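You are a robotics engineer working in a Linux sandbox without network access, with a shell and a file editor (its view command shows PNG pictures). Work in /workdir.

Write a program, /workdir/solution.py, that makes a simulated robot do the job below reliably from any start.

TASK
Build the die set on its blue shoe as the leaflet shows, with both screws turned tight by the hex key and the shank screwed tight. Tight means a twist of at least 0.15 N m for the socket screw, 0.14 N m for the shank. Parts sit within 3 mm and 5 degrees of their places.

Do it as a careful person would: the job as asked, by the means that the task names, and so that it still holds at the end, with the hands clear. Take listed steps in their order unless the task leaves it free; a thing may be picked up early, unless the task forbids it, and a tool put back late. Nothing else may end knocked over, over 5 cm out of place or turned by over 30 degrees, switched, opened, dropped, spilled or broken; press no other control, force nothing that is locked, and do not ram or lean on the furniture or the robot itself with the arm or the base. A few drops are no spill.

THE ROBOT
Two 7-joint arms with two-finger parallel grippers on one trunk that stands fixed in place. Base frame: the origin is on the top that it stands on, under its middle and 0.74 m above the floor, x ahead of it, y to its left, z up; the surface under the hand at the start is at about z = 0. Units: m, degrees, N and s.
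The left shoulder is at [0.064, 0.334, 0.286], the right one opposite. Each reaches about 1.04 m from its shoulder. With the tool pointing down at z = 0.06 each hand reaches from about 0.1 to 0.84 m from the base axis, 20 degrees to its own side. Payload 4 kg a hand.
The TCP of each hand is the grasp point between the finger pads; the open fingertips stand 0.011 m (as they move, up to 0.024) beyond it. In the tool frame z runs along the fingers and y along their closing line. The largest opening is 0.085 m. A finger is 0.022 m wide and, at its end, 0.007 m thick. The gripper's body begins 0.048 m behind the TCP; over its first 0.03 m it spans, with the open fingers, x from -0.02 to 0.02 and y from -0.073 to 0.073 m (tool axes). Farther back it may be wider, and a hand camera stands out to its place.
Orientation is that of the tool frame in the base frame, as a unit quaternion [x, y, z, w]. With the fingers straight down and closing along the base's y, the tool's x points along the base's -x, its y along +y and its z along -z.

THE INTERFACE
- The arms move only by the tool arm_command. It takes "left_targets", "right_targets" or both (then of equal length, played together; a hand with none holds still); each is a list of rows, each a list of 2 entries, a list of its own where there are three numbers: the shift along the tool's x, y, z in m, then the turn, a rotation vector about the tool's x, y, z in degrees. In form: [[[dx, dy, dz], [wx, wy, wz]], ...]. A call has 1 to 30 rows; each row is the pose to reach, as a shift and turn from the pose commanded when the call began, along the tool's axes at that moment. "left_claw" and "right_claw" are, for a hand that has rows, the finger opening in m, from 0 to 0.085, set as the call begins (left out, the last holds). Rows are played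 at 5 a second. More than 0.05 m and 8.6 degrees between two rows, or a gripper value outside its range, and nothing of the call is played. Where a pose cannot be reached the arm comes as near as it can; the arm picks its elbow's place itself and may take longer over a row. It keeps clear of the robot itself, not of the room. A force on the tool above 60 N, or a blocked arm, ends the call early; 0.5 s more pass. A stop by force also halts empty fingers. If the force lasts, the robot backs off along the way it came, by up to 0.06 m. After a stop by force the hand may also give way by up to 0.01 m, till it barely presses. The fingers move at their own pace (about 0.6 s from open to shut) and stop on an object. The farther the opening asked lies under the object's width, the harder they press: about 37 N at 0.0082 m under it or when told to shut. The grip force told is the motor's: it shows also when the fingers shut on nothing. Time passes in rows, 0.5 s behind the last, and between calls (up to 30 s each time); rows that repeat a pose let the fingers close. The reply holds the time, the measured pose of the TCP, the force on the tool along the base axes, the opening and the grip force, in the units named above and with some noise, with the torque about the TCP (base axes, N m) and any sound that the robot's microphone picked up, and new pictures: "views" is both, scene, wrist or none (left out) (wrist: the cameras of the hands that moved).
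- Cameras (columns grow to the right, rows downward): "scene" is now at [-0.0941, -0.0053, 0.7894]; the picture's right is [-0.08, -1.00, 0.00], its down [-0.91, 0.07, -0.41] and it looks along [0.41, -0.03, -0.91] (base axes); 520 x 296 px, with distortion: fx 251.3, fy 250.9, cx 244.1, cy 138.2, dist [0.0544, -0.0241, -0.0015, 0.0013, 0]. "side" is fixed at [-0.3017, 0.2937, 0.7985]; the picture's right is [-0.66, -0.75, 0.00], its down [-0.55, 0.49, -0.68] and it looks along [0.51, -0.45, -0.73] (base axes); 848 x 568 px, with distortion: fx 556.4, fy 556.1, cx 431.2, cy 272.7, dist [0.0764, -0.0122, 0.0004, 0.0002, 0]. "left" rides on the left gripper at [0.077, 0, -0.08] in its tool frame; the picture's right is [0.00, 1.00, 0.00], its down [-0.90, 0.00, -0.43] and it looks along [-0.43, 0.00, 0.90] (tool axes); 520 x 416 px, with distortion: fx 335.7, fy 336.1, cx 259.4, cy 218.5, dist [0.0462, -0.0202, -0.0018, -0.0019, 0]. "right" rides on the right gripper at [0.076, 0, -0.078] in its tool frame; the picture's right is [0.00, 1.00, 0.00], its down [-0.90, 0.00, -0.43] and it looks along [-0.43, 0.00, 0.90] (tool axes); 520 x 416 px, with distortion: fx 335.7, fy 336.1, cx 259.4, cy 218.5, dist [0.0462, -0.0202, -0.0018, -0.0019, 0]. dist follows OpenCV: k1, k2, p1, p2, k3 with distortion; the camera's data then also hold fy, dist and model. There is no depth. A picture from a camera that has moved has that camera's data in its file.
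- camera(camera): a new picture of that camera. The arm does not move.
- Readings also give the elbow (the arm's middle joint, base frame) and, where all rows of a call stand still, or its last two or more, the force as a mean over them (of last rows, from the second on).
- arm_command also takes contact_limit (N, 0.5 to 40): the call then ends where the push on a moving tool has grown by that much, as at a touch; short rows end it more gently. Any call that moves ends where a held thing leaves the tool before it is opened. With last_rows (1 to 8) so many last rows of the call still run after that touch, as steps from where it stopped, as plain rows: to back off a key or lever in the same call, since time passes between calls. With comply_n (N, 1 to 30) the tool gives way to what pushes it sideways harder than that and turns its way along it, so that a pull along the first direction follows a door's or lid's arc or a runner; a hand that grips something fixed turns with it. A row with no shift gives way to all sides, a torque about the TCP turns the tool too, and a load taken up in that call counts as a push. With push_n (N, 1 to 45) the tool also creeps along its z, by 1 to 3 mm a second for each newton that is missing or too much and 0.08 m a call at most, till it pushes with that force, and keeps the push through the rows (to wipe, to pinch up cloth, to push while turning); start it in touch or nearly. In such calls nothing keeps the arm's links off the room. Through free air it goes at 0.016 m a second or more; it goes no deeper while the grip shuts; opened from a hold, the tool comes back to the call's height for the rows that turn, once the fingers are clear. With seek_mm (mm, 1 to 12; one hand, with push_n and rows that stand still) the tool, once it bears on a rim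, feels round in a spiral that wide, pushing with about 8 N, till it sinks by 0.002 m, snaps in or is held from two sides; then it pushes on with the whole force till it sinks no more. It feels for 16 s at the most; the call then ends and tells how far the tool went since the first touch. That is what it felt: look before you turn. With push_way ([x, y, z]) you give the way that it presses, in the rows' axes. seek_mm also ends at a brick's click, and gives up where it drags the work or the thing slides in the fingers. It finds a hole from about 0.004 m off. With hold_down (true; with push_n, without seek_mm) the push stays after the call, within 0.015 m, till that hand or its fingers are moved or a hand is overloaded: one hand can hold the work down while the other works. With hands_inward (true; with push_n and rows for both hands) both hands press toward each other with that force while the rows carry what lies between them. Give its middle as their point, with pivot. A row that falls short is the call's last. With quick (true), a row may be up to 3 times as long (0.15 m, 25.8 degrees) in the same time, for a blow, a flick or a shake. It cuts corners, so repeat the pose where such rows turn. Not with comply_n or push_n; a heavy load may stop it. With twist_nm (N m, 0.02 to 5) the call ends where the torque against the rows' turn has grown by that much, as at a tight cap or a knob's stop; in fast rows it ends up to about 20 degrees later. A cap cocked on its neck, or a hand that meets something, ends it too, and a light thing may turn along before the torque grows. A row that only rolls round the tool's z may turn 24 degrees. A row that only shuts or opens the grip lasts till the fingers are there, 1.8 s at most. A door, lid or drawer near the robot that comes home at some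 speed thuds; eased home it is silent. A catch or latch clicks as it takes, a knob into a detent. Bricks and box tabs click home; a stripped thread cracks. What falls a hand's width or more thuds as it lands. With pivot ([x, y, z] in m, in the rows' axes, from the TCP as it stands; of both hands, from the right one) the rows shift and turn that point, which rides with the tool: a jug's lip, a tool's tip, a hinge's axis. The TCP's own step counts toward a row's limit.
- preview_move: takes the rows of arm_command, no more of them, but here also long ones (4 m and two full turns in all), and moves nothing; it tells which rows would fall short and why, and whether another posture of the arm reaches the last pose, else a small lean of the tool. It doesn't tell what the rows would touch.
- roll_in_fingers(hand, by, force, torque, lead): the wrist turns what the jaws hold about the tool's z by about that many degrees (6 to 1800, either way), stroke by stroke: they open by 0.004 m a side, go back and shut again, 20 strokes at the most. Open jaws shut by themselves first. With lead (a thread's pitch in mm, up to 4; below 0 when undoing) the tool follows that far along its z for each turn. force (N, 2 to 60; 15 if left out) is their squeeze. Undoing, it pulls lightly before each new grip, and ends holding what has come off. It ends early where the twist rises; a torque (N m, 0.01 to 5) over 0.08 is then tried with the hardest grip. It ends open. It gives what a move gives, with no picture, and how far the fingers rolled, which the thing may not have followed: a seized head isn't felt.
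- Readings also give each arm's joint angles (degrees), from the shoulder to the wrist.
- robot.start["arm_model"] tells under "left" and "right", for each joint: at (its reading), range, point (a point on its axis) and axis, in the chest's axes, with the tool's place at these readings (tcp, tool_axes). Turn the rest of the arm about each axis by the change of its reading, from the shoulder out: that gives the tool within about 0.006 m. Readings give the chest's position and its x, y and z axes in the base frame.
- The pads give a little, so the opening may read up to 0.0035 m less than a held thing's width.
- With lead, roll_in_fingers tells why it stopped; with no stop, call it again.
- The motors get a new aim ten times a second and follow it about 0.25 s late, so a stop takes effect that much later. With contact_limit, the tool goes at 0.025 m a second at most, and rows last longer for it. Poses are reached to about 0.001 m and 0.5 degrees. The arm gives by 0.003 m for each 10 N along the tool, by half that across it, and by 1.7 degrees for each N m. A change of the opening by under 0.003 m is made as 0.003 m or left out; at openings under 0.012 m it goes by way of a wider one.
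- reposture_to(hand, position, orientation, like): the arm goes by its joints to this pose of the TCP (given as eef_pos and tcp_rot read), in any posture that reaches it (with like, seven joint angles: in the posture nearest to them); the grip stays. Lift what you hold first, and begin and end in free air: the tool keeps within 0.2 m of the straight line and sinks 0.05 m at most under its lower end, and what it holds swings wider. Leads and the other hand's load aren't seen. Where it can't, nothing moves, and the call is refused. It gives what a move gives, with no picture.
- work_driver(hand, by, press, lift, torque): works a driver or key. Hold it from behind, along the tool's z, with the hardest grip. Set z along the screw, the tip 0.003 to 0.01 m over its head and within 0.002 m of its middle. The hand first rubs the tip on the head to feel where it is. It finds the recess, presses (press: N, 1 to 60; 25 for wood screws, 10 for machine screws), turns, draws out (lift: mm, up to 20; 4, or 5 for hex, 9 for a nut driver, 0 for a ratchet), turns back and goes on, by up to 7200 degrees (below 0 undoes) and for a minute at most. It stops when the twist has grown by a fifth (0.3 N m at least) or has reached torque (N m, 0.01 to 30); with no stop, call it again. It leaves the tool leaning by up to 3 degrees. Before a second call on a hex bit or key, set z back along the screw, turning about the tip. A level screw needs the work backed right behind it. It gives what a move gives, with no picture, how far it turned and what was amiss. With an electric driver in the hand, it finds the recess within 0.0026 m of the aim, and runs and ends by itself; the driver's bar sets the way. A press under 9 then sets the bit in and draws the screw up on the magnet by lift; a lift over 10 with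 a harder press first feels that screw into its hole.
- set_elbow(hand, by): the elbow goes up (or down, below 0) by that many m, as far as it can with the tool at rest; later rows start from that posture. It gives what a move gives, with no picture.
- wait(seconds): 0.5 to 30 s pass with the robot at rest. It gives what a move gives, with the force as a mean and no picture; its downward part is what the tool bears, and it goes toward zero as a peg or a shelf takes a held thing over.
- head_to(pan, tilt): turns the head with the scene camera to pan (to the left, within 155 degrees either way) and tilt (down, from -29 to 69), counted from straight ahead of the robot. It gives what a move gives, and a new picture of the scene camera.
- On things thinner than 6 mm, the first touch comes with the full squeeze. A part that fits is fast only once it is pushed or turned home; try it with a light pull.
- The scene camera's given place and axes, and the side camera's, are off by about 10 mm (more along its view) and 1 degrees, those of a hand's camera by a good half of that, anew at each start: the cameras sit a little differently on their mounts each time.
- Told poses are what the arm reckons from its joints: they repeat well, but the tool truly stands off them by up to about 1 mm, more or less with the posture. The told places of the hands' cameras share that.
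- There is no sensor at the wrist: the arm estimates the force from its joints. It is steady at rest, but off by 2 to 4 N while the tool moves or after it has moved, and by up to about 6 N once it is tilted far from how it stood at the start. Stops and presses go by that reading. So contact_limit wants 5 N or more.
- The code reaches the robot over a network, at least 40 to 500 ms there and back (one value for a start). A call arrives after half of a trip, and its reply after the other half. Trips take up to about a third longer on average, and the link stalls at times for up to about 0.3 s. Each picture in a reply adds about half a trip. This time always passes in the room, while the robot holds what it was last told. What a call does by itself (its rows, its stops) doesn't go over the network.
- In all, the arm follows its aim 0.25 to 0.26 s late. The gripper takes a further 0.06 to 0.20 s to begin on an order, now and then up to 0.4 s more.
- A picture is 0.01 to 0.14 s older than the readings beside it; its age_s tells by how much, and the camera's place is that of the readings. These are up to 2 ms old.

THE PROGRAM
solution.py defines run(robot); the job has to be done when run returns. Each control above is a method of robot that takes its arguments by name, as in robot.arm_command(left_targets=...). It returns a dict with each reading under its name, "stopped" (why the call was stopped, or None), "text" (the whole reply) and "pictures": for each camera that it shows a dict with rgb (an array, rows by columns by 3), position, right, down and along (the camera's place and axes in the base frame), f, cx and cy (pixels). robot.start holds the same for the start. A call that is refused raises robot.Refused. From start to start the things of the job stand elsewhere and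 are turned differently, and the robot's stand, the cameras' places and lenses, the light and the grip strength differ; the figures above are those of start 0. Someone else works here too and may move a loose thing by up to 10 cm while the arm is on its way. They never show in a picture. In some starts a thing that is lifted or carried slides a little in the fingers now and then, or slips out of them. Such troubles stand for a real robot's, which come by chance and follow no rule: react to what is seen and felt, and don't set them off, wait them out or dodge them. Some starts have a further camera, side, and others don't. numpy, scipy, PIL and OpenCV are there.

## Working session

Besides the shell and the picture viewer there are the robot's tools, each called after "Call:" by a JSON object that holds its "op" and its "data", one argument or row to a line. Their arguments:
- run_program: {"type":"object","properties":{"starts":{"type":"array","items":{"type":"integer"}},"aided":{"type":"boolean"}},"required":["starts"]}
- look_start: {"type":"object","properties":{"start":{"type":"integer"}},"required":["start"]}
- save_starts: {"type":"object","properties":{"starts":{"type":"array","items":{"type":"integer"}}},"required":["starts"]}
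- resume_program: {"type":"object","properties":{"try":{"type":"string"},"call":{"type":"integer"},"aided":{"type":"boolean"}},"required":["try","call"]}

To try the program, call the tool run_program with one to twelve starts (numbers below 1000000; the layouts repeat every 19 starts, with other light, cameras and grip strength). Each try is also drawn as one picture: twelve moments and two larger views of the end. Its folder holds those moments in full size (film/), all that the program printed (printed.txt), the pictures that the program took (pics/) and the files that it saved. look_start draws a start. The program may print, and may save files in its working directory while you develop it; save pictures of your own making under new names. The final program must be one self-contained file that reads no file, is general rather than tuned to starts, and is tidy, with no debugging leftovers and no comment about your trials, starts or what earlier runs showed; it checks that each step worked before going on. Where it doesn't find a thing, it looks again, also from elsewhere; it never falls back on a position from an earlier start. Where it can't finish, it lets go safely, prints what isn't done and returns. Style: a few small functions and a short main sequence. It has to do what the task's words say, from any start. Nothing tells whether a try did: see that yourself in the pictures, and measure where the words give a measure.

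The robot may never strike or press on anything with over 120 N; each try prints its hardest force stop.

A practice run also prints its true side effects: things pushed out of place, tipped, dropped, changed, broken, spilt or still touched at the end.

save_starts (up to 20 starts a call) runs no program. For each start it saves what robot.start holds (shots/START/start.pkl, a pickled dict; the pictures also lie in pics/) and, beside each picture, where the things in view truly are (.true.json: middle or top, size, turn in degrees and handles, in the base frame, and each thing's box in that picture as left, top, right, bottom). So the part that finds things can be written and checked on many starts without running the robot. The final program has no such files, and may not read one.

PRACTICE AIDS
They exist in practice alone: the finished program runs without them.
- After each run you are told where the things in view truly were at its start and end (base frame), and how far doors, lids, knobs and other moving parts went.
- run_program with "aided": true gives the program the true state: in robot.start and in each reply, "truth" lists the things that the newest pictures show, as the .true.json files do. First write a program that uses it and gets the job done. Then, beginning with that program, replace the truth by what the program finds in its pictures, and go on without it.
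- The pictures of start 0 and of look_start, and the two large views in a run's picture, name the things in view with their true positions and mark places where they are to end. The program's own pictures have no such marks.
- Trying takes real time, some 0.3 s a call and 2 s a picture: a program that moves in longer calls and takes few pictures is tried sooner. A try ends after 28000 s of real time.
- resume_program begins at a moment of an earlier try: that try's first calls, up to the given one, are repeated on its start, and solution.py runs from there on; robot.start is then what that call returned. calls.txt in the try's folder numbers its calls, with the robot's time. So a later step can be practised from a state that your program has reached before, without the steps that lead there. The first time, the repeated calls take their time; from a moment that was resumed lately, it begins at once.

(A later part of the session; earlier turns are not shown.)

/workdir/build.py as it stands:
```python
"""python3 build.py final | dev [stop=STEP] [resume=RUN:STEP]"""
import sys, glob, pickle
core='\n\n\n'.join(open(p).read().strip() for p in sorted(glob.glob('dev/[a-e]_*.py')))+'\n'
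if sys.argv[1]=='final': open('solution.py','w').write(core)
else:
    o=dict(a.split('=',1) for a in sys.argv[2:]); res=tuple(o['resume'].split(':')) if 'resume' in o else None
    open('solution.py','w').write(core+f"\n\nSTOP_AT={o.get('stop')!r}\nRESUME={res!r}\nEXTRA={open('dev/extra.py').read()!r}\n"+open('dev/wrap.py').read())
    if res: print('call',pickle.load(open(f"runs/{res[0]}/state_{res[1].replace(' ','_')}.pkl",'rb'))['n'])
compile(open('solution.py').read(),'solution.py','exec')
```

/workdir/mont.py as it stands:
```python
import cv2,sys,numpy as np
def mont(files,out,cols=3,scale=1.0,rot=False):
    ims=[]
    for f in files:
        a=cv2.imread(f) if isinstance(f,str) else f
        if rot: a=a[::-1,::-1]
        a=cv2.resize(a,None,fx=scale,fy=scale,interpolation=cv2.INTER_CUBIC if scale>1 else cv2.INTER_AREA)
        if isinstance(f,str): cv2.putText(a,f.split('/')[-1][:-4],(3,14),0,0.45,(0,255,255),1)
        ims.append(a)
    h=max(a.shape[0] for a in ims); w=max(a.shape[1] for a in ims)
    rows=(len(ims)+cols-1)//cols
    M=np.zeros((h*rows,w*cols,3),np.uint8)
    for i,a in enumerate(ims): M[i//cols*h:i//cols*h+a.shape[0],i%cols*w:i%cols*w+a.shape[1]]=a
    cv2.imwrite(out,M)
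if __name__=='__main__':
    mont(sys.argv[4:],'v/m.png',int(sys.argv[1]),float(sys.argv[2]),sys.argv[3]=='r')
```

```bash
cd /workdir && cat dev/e_build.py; cat dev/wrap.py; cat dev/extra.py; cat dev/extra_head.py; cat dev/lab.py
```

```text
# ---------------------------------------------------------------- building the die

STROKE, PRESS, SCREW_TWIST, SHANK_TWIST = 248, 6, 0.45, 0.3
SEATED_SCREW = 0.01


def line_up(bench, arm, seat, height):
    """Brings the load over a seat (a pose in the shoe's frame) and tells where that truly is, by a look at the shoe
    from there or, if the load hides it, from beside."""
    for aside in (0, 0.06, -0.06):
        goal = shift(*arm.pose[:3, 1] * aside) @ bench.die[0].pose @ seat
        view = hover(bench, arm, goal, height + HOVER)
        if shows([view], bench.die, bench.solids(*bench.die) + arm.load.solids):
            goal = bench.die[0].pose @ seat
            if aside:
                bench.go(arm, shift(z=height + HOVER) @ goal @ inv(arm.grip))
            return goal
    raise Trouble("the shoe is not where it was")


def sits(bench, arm, thing):
    """Whether a part is seen in its place, from where the hand is or else from above."""
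    yaw = heading(thing.middle - arm.shoulder)
    for pose in [arm.pose] + [downward(thing.middle + UP * 0.12, yaw + spin) for spin in (0, 90, -90)]:
        seen = Thing(thing.kind, thing.pose)
        if (bench.try_to_go(arm, pose) and shows([bench.view(arm.name)], [seen], bench.solids(thing))
                and norm(seen.middle - thing.middle) < 0.003):
            return True
    return False


def fit_part(bench, kind, place, entry, free=0.0):
    """Puts a part's foot at a place on the shoe. It meets its guide at the height entry, and is let go
    from free above its place (mm)."""
    depth, free = (entry - place[2]) * MM, free * MM
    above = shift(z=free) @ bench.die[0].pose @ shift(*np.array(place) * MM)
    goals = [above @ turn(z=yaw) for yaw in range(0, 360, KINDS[kind].symmetry or 20)]
    plan = fetch(bench, kind, goals, depth - free + HOVER)
    arm, seat = plan.arm, inv(bench.die[0].pose) @ shift(z=-free) @ plan.goal
    if not any(sink(arm, line_up(bench, arm, seat, depth), depth, free, attempt) for attempt in range(3)):
        raise Trouble(f"the {kind} does not go in")
    let_go(arm, max(depth, LIFT))
    bench.die.append(Thing(kind, bench.die[0].pose @ seat))
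    if kind != "bush" and not sits(bench, arm, bench.die[-1]):
        bench.die.pop()
        raise Trouble(f"the {kind} is not in its place")


def reach_over(bench, place, opening):
    """Brings a hand, pointing down, to just over a place on the die; tells the arm and its pose at that place."""
    for arm in sorted(bench.arms, key=lambda arm: arm is not bench.working):
        bench.use(arm)
        arm.fingers(opening)
        poses = [downward(apply(bench.die[0].pose, place), yaw) for yaw in range(0, 360, 30)]
        for pose in sorted(poses, key=lambda pose: awkwardness(arm, pose)):
            before = bench.die[0].pose
            if (room(arm, shift(z=0.004) @ pose, LIFT, opening, bench.obstacles(arm)) > 0.002
                    and bench.try_to_go(arm, shift(z=LIFT) @ pose)):
                if not shows([bench.view(arm.name)], bench.die, bench.solids(*bench.die)):
                    raise Trouble("the shoe is not where it was")
                return arm, bench.die[0].pose @ inv(before) @ pose
    raise Trouble("the die cannot be reached")


def press_bush(bench):
    """Presses the bush flush with the die block, with the shut fingertips."""
    arm, flush = reach_over(bench, UP * (0.036 + fingertip(0)), 0)
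    arm.move(shift(z=0.02) @ flush)
    arm.feel(shift(z=-0.002) @ flush, 10, 0.003)
    arm.push(45)
    arm.push(5, 4)
    if arm.pose[2, 3] > flush[2, 3] + 0.0015:
        raise Trouble("the bush does not go home")
    arm.move(shift(z=LIFT) @ arm.pose)


def drive(bench, arm, screw):
    """Turns a screw with the key, stroke by stroke under a light press, till it has twice stopped by its twist.
    A stroke is a little over four sixths of a turn, so that the key drops into the socket again early in the next."""
    head = shift(*screw.pose[:3, 3] + UP * screw.height)
    seat = inv(bench.die[0].pose) @ head @ turn(z=STROKE / 2 - arm.polar(head @ inv(arm.grip))[5])
    stops = 0
    for stroke in range(26):
        search = turn(z=137.5 * stroke) @ shift(0.00015 * max(stroke - 11, 0)) @ turn(z=-137.5 * stroke)
        goal = line_up(bench, arm, seat @ search, 0)
        arm.move(shift(z=0.004) @ goal @ inv(arm.grip), step=0.005)
        arm.push(PRESS, 8)
        tip = shift(z=arm.load.pose[2, 3] - goal[2, 3]) @ goal
        rows = arm.rows([tip @ turn(z=-angle) @ inv(arm.grip) for angle in np.linspace(0, STROKE, 31)[1:]])
        stopped = arm.command(rows, push_n=PRESS, twist_nm=SCREW_TWIST)["stopped"] or ""
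        stops += "torque" in stopped and arm.load.pose[2, 3] < SEATED_SCREW + screw.height
        arm.move(shift(z=goal[2, 3] + HOVER - arm.load.pose[2, 3]) @ arm.pose, step=0.01)
        if stops == 2:
            screw.pose = shift(z=SEATED_SCREW - screw.pose[2, 3]) @ screw.pose
            return
    raise Trouble("a screw does not come tight")


def tighten_screws(bench):
    screws = [thing for thing in bench.die if thing.kind == "screw"]
    heads = [screws[0].pose @ shift(z=screws[0].height) @ turn(z=yaw) for yaw in range(0, 360, 20)]
    arm = fetch(bench, "hex key", heads, HOVER + 0.005).arm
    stand = shift(*arm.load.pose[:2, 3], bench.stand[2, 3]) @ turn(*rotvec(bench.stand))
    for screw in screws:
        if screw.pose[2, 3] > SEATED_SCREW + 0.001:
            drive(bench, arm, screw)
    set_down(bench, arm, stand)


def screw_on_shank(bench):
    arm, grasp = reach_over(bench, UP * (0.117 + fingertip(0.02)), 0.02 + PLAY)
    arm.move(shift(z=LIFT * 0.8) @ grasp)
    if arm.feel(grasp, 9):
        raise Trouble("the fingers met something on their way to the shank")
    arm.fingers(0)
    if abs(arm.opening - 0.02) > 0.004:
        raise Trouble("the fingers missed the shank")
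    arm.push(4, 4)
    replies = (arm.read(arm.robot.roll_in_fingers(hand=arm.name, by=1440, force=20, torque=SHANK_TWIST, lead=2))
               for _ in range(4))
    if not any("rose to the torque" in reply["text"] for reply in replies):
        raise Trouble("the shank does not come tight")
    arm.move(shift(z=LIFT) @ arm.pose, step=0.02)
    bench.die[-1].pose = shift(z=0.083 - bench.die[-1].pose[2, 3]) @ bench.die[-1].pose
    if not sits(bench, arm, bench.die[-1]):
        raise Trouble("the shank is not in its place")


STEPS = {
    "die block": (fit_part, "die block", (0, 0, 20), 42),
    "bush": (fit_part, "bush", (0, 0, 20), 36, 10.5),
    "pressing the bush": (press_bush,),
    "stripper plate": (fit_part, "stripper plate", (0, 0, 36), 42),
    "first screw": (fit_part, "screw", (*TAPPED[0], 17), 48, 11),
    "second screw": (fit_part, "screw", (*TAPPED[1], 17), 48, 11),
    "tightening the screws": (tighten_screws,),
    "thin pillar": (fit_part, "thin pillar", (-56, 0, 3), 20),
    "thick pillar": (fit_part, "thick pillar", (56, 0, 3), 20),
    "first spring": (fit_part, "spring", (-56, 0, 20), 103),
    "second spring": (fit_part, "spring", (56, 0, 20), 103),
    "top plate": (fit_part, "top plate", (0, 0, 70), 103),
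    "punch": (fit_part, "punch", (0, 0, 44), 90.5, 6),
    "shank": (fit_part, "shank", (0, 0, 88), 96.5),
    "screwing the shank tight": (screw_on_shank,),
}


def free_hand(bench):
    """Backs the working hand out upward, and sets down what it still holds."""
    arm = bench.working
    if arm.load:
        arm.fingers(0)
    if not arm.load or arm.opening < 0.003:
        return let_go(arm, max(0.15 - arm.pose[2, 3], 0.01))
    arm.move(shift(z=max(0.115 - arm.load.pose[2, 3], 0.005)) @ arm.pose, step=0.015)
    places = [[bench.stand]] if arm.load.kind == "hex key" else sum(
        (open_places(bench, arm.load, tilt) for tilt in arm.load.shape.rests), [])
    for goals in places:
        for goal in sorted(goals, key=lambda goal: awkwardness(arm, goal @ inv(arm.grip))):
            pose = goal @ inv(arm.grip)
            if (room(arm, pose, LIFT, arm.opening + PLAY, bench.obstacles(arm)) > 0.002
                    and bench.try_to_go(arm, shift(z=LIFT) @ pose)):
                return set_down(bench, arm, goal)
    raise Trouble(f"there is no place for the {arm.load.kind}")


def carry_out(bench, name):
    """Does a step; after a mishap frees the hand, looks the bench over and tries again."""
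    action, *details = STEPS[name]
    for attempt in range(5):
        try:
            if attempt:
                free_hand(bench)
                survey(bench)
            return action(bench, *details)
        except (Trouble, bench.robot.Refused) as trouble:
            reason = trouble
    raise Trouble(reason)


def withdraw(bench):
    try:
        free_hand(bench)
        bench.go(bench.working, bench.working.home)
    except (Trouble, bench.robot.Refused) as trouble:
        print(f"The hand could not be withdrawn: {trouble}.")


def run(robot):
    bench, left = Bench(robot), list(STEPS)
    try:
        find_bearings(bench)
        spread_arms(bench)
        find_leaflet(bench)
        survey(bench)
        while left:
            carry_out(bench, left[0])
            left.pop(0)
    except (Trouble, robot.Refused) as trouble:
        print(f"Stopped because {trouble}. Not done: {', '.join(left)}.")
    withdraw(bench)
# ================================================================ development wrapper (not part of the final file)
import pickle as _pk, time as _time, traceback as _tb, re as _re
np.set_printoptions(precision=1, suppress=True, linewidth=200)
_NAMES = {'die shoe': 'shoe', 'die bush': 'bush', 'die spring': 'spring', 'socket screw': 'screw'}
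_S = dict(n=0, t=0.0, truth=[], bench=None, recs=[], quiet=False)
def P(*a): print(f"[{_S['n']} {_S['t']:.0f}s]", *a, file=open('log.txt', 'a'))
def _special(text):
    return ' | '.join(l for l in text.split('\n') if l.strip() and not _re.match(r'^(time_s|left_|right_|left joints|right joints|chest |head pan|truth|\s|New picture|Picture)', l))[:420]
class _Robot:
    def __init__(s, robot): s.r = robot; s.start = robot.start; s.Refused = robot.Refused
    def __getattr__(s, name):
        f = getattr(s.r, name)
        def call(**k):
            try: r = f(**k)
            except Exception as e:
                _S['n'] += 1; P('REFUSED', name, str(e)[:300]); raise
            _S['n'] += 1; _S['t'] = r.get('time_s', _S['t'])
            if r.get('pictures') and 'truth' in r: _S['truth'] = r['truth']
            opts = {a: b for a, b in k.items() if 'targets' not in a and a != 'push_way'}
            hand = k.get('hand') or ('left' if 'left_targets' in k else 'right')
            if name == 'preview_move':
                if 'fall short' in r['text']: P('preview:', r['text'][:200].replace('\n', ' '))
            elif name not in ('camera', 'set_elbow', 'head_to') and (r.get('stopped') or set(opts) - {hand + '_claw'} or opts.get(hand + '_claw') == 0 or 'sound' in r['text'].lower()):
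                b = _S['bench']; a = b.arms[hand == 'right']; ld = ''
                if a.load:
                    p = shift(*r[hand + '_eef_pos']); p[:3, :3] = Rotation.from_quat(r[hand + '_tcp_rot']).as_matrix()
                    q = inv(b.die[0].pose) @ p @ a.grip; ld = f"load {q[:3, 3] * 1000} tilt {np.degrees(np.arccos(min(q[2, 2], 1))):.1f}"
                P(' ', name[:8], hand[0], ' '.join(f'{x[:7]}={y}' for x, y in opts.items() if x != 'hand'), f"z={r[hand + '_eef_pos'][2] * 1000:.1f} F={np.array(r[hand + '_force'])} w={r[hand + '_grip_width'] * 1000:.1f}", ld, _special(r['text']))
            return r
        return call
def _err(thing):
    c = [t for t in _S['truth'] if _NAMES.get(t['name'], t['name']) == thing.kind]
    if not c: return ''
    t = min(c, key=lambda t: norm(thing.middle - t['centre']))
    return f"err {(thing.middle - t['centre']) * 1000} tilt {t['tilt']}" + (f" yaw {(heading(thing.pose[:, 0]) - t['yaw'] + 90) % 180 - 90:.1f}" if thing.shape.symmetry else '')
def _state(b): return dict(die=[(t.kind, t.pose) for t in b.die], loose=[(t.kind, t.pose) for t in b.loose], fixed=[tuple(s) for s in b.fixed], racks={k: [tuple(s) for s in v] for k, v in b.racks.items()}, frame=b.frame, stand=b.stand, working=b.arms.index(b.working),
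                           arms=[dict(home=a.home, mount=a.mount, grip=a.grip, pose=a.pose, elbow=a.elbow, opening=a.opening, load=(a.load.kind, a.load.pose) if a.load else None) for a in b.arms], n=_S['n'], truth=_S['truth'])
def _restore(b, st):
    b.die = [Thing(*t) for t in st['die']]; b.loose = [Thing(*t) for t in st['loose']]; b.fixed = [Solid(*s) for s in st['fixed']]
    b.racks = {k: [Solid(*s) for s in v] for k, v in st['racks'].items()}; b.frame = st['frame']; b.stand = st.get('stand'); b.working = b.arms[st['working']]
    for a, d in zip(b.arms, st['arms']):
        a.home, a.mount, a.grip, a.pose, a.elbow, a.opening = d['home'], d['mount'], d['grip'], d['pose'], d['elbow'], d['opening']
        a.load = None if d['load'] is None else b.loose.pop(d['load']) if isinstance(d['load'], int) else Thing(*d['load'])
def _patch(name, after=None, before=None):
    f = globals()[name]
    def g(*a, **k):
        if before: before(*a, **k)
        t0 = _time.process_time(); r = f(*a, **k); _S['cpu'] = _time.process_time() - t0
        if after: after(r, *a, **k)
        return r
    globals()[name] = g
_init = Bench.__init__
def _binit(s, robot): _init(s, robot); _S['bench'] = s
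Bench.__init__ = _binit
_view = Bench.view
def _bview(s, camera, picture=None):
    v = _view(s, camera, picture)
    _pk.dump((_S['n'], camera, _tb.extract_stack()[-2].name, _state(s)), open('views.pkl', 'ab')); return v
Bench.view = _bview
def _tinit(s, text): Exception.__init__(s, text); P('TROUBLE', text)
Trouble.__init__ = _tinit
def _before_step(b, name):
    _pk.dump(_state(b), open(f"state_{name.replace(' ', '_')}.pkl", 'wb')); P('==', name)
    if name == STOP_AT: raise Trouble('dev stop')
_patch('carry_out', before=_before_step)
_patch('take_stock', lambda r, b, v: P('stock: missing', r, len(v), 'views', f"{_S['cpu']:.0f}s", '; '.join(f"{t.kind} {t.middle[:2] * 1000}" + ('' if t.upright else ' L') for t in b.die[:1] + b.loose)))
_patch('choose', lambda p, b, t, *a: P(' choose', t.kind, f"{_S['cpu']:.1f}s", p and f"{p.arm.name} w {p.grasp.width * 1000:.0f} bother {p.grasp.bother} pitch {np.degrees(np.arcsin(p.grasp.pick[2, 0])):.0f} spin {p.arm.polar(p.grasp.pick)[5]:.0f} -> pitch {np.degrees(np.arcsin((p.goal @ inv(p.grasp.grip))[2, 0])):.0f} spin {p.arm.polar(p.goal @ inv(p.grasp.grip))[5]:.0f}"))
exec(EXTRA)
_run = run
def run(robot):
    try:
        if RESUME:
            st = _pk.load(open(f"/workdir/runs/{RESUME[0]}/state_{RESUME[1].replace(' ', '_')}.pkl", 'rb')); _S['n'] = st['n']
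            first = _pk.load(open(f"/workdir/runs/{RESUME[0]}/start.pkl", 'rb')); _pk.dump(first, open('start.pkl', 'wb'))
            r = _Robot(robot); r.start = first; b = Bench(r); _restore(b, st)
            names = list(STEPS)
            for name in names[names.index(RESUME[1]):]: carry_out(b, name)
            withdraw(b)
        else:
            _pk.dump(dict(robot.start), open('start.pkl', 'wb'))
            _run(_Robot(robot))
        P('END')
    except SystemExit:
        P('EXIT')
    except Exception:
        P(_tb.format_exc()); print('CRASH', _tb.format_exc()[-300:])

_shows = shows
def shows(views, things, solids):
    p0 = things[0].pose; seen = [Thing(t.kind, t.pose) for t in things]; e = refine(seen, views, solids); c = tint(seen, views, solids); d = inv(p0) @ seen[0].pose
    ok = not (e < 0.1 or e < 0.2 and c < 0.3)
    if len(views) == 1 or not ok: P('  shows' if ok else '  NOT SHOWN', _tb.extract_stack()[-2].name, things[0].kind, f"edge {e:.2f} tint {c:.2f} moved {d[:2, 3] * 1000} {rotvec(d)[2]:.1f}", _err(seen[0]))
    if ok:
        for t, u in zip(things, seen): t.pose = u.pose
    return ok
_cg = check_grip
def check_grip(arm, view):
    e0 = _err(arm.load); g = arm.grip; _cg(arm, view); d = arm.grip @ inv(g)
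    P('  grip', e0, '' if arm.grip is g else f"CORRECTED {apply(d, [0, 0, 0.015]) * 1000 - [0, 0, 15]} {rotvec(d)} -> {_err(arm.load)}")
def shows(views, things, solids):
    p0 = things[0].pose; e = refine(things, views, solids); c = tint(things, views, solids); d = inv(p0) @ things[0].pose
    ok = e > 0.1
    if len(views) == 1 or not ok: P('  shows', things[0].kind, f"edge {e:.2f} tint {c:.2f} moved {d[:2, 3] * 1000} {rotvec(d)[2]:.1f}", _err(things[0]))
    return ok
def _grip(r, b, arm, view):
    seen, plain = r; d = inv(arm.pose @ shift(z=0.015)) @ seen.pose @ inv(arm.load.pose) @ arm.pose @ shift(z=0.015)
    P('  grip', f"edge {plain:.2f} slide {d[:3, 3] * 1000} {rotvec(d)[1]:.1f}", 'belief', _err(arm.load), 'seen', _err(seen))
_patch('check_grip', _grip)

def watcher(bench, arm, target, dist=0.14):
    other = bench.arms[arm is bench.arms[0]]
    solids = bench.solids() + arm.solids(arm.pose, arm.elbow) + arm.load.solids + placed(arm.pose, [rod(230, -180, -70)])
    other.fingers(OPEN); best = []
    for yaw in range(0, 360, 15):
        for pitch in range(-80, 81, 10):
            R = downward((0, 0, 0), yaw, pitch); way = R[:3, :3] @ [-np.sin(0.3), 0, np.cos(0.3)]
            pose = shift(*(target - way * dist - R[:3, :3] @ [0.077, 0, -0.08])) @ R
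            if other.slack(pose) > 5 and other.clearance([pose], outline(OPEN), solids) > 0.01: best.append((-way[2], yaw, pitch, pose))
    best.sort(key=lambda b: b[0])
    for el, yaw, pitch, pose in best:
        back = pose @ shift(z=-0.08)
        if other.slack(back) < 3: continue
        w = other.route(other.pose, back, outline(OPEN), solids)
        if w and other.can_follow(w):
            other.follow(w); other.move(pose); P('watcher', el, yaw, pitch); return other
    P('no watcher')

"""offline harness: loads the dev parts into one namespace and the survey data"""
import sys, pickle, os, glob, time, json
sys.path[:0]=['/workdir','/workdir/dev']
for part in sorted(glob.glob('/workdir/dev/[a-e]_*.py')): exec(compile(open(part).read(), part, 'exec'))
np.set_printoptions(precision=3, suppress=True, linewidth=200)
NAMES={'die shoe':'shoe','die bush':'bush','die spring':'spring','socket screw':'screw'}
def true_things(truth):
    out=[]
    for t in truth:
        k=NAMES.get(t['name'],t['name'])
        if k not in KINDS or any(o.kind==k and norm(o.middle[:2]-t['centre'][:2])<0.005 for o in out): continue
        lev={'thin pillar':0.006,'thick pillar':0.006,'hex key':0.005}.get(k,0)
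        out.append(resting(k,t['centre'],t['yaw']+(180 if t['tilt'] else 0),t['tilt'],lev))
    if not any(o.kind=='shoe' for o in out):
        t=[t for t in truth if t['name']=='thin pillar'][0]
        out.append(Thing('shoe',shift(*t['centre'][:2])@turn(z=t['yaw'])@shift(-0.159,0.03)))
    return out
class R0:
    def __init__(s,start): s.start=start
def survey_data(n, run='009'):
    log,truth,start=pickle.load(open(f'/workdir/runs/{run}_start{n}/log.pkl','rb'))
    arms=[Arm(R0(start),h) for h in('left','right')]
    for a in arms: a.opening=0.085
    views={'left':[],'right':[],'scene':[]}
    for name,tag,pic,pose,state in log:
        v=View(pic,[s for a,(p,e) in zip(arms,state) for s in a.solids(p,e)],camera_pose(pic)); v.tag=tag; v.tool=pose; v.name=name; views[name].append(v)
    f=f'/workdir/runs/{run}_start{n}/mount.pkl'
    if not os.path.exists(f): pickle.dump({h:calibrate(views[h]) for h in('left','right')},open(f,'wb'))
    mounts=pickle.load(open(f,'rb'))
    for h in mounts:
        for v in views[h]: v.correct(mounts[h])
    return views,true_things(truth),truth,start,mounts
def draw(view, things, zoom=None, scale=3, solids=(), half=60):
    im=view.rgb[...,::-1].copy(); o=np.zeros(2)
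    if zoom is not None:
        c=view.pixels(zoom); o=np.round(c-half); im=cv2.getRectSubPix(im,(2*half+1,2*half+1),tuple(map(float,o+half)))
    im=cv2.resize(im,None,fx=scale,fy=scale,interpolation=cv2.INTER_CUBIC)
    for t in things:
        p=contours(t,view.place)[:,0]; p=p[view.sees(p,list(solids)+[s for u in things for s in u.solids])]
        for q in (view.pixels(p)-o+0.5)*scale-0.5:
            x,y=int(round(q[0])),int(round(q[1]))
            if 0<=y<im.shape[0] and 0<=x<im.shape[1]: cv2.circle(im,(x,y),1 if scale>=3 else 0,(0,255,0),-1)
    return im
from mont import mont
def run_views(run):
    """the pictures of a run with the program's state at each"""
    recs=[]; f=open(f'/workdir/runs/{run}/views.pkl','rb')
    while True:
        try: recs.append(pickle.load(f))
        except EOFError: break
    start=pickle.load(open(f'/workdir/runs/{run}/start.pkl','rb'))
    files={c:[p for p in sorted(glob.glob(f'/workdir/runs/{run}/pics/*_{c}.png'),key=lambda p:int(os.path.basename(p).split('_')[0])) if not os.path.basename(p).startswith('000')] for c in('left','right','scene')}
    out=[]
    for n,cam,caller,st in recs:
        if n==0: pic=start['pictures'][cam]; name='000'
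        else:
            p=files[cam].pop(0); pic=json.load(open(p[:-4]+'.json')); pic['rgb']=np.ascontiguousarray(cv2.imread(p)[...,::-1]); name=os.path.basename(p)[:-4]
        b=Bench(R0(start)); restore(b,st); v=b.view(cam,pic); v.name,v.cam,v.caller,v.n,v.bench,v.truth=name,cam,caller,n,b,st['truth']; out.append(v)
    for cam in('left','right'):
        W=[v for v in out if v.cam==cam]
        if not W: continue
        m=W[-1].bench.arms[cam=='right'].mount
        if run<'017' and W[0].caller!='take':
            f=f'/workdir/runs/{run}/mount_{cam}.pkl'
            if not os.path.exists(f): pickle.dump(calibrate(W[:12]),open(f,'wb'))
            m=pickle.load(open(f,'rb'))
        for v in W: v.correct(m)
    return out
exec(open('/workdir/dev/wrap.py').read().split('def _restore')[1].split('def _patch')[0].join(['def restore','']))
```

```bash
cd /workdir && python3 build.py dev && wc -l solution.py
```

```text
1316 solution.py
```

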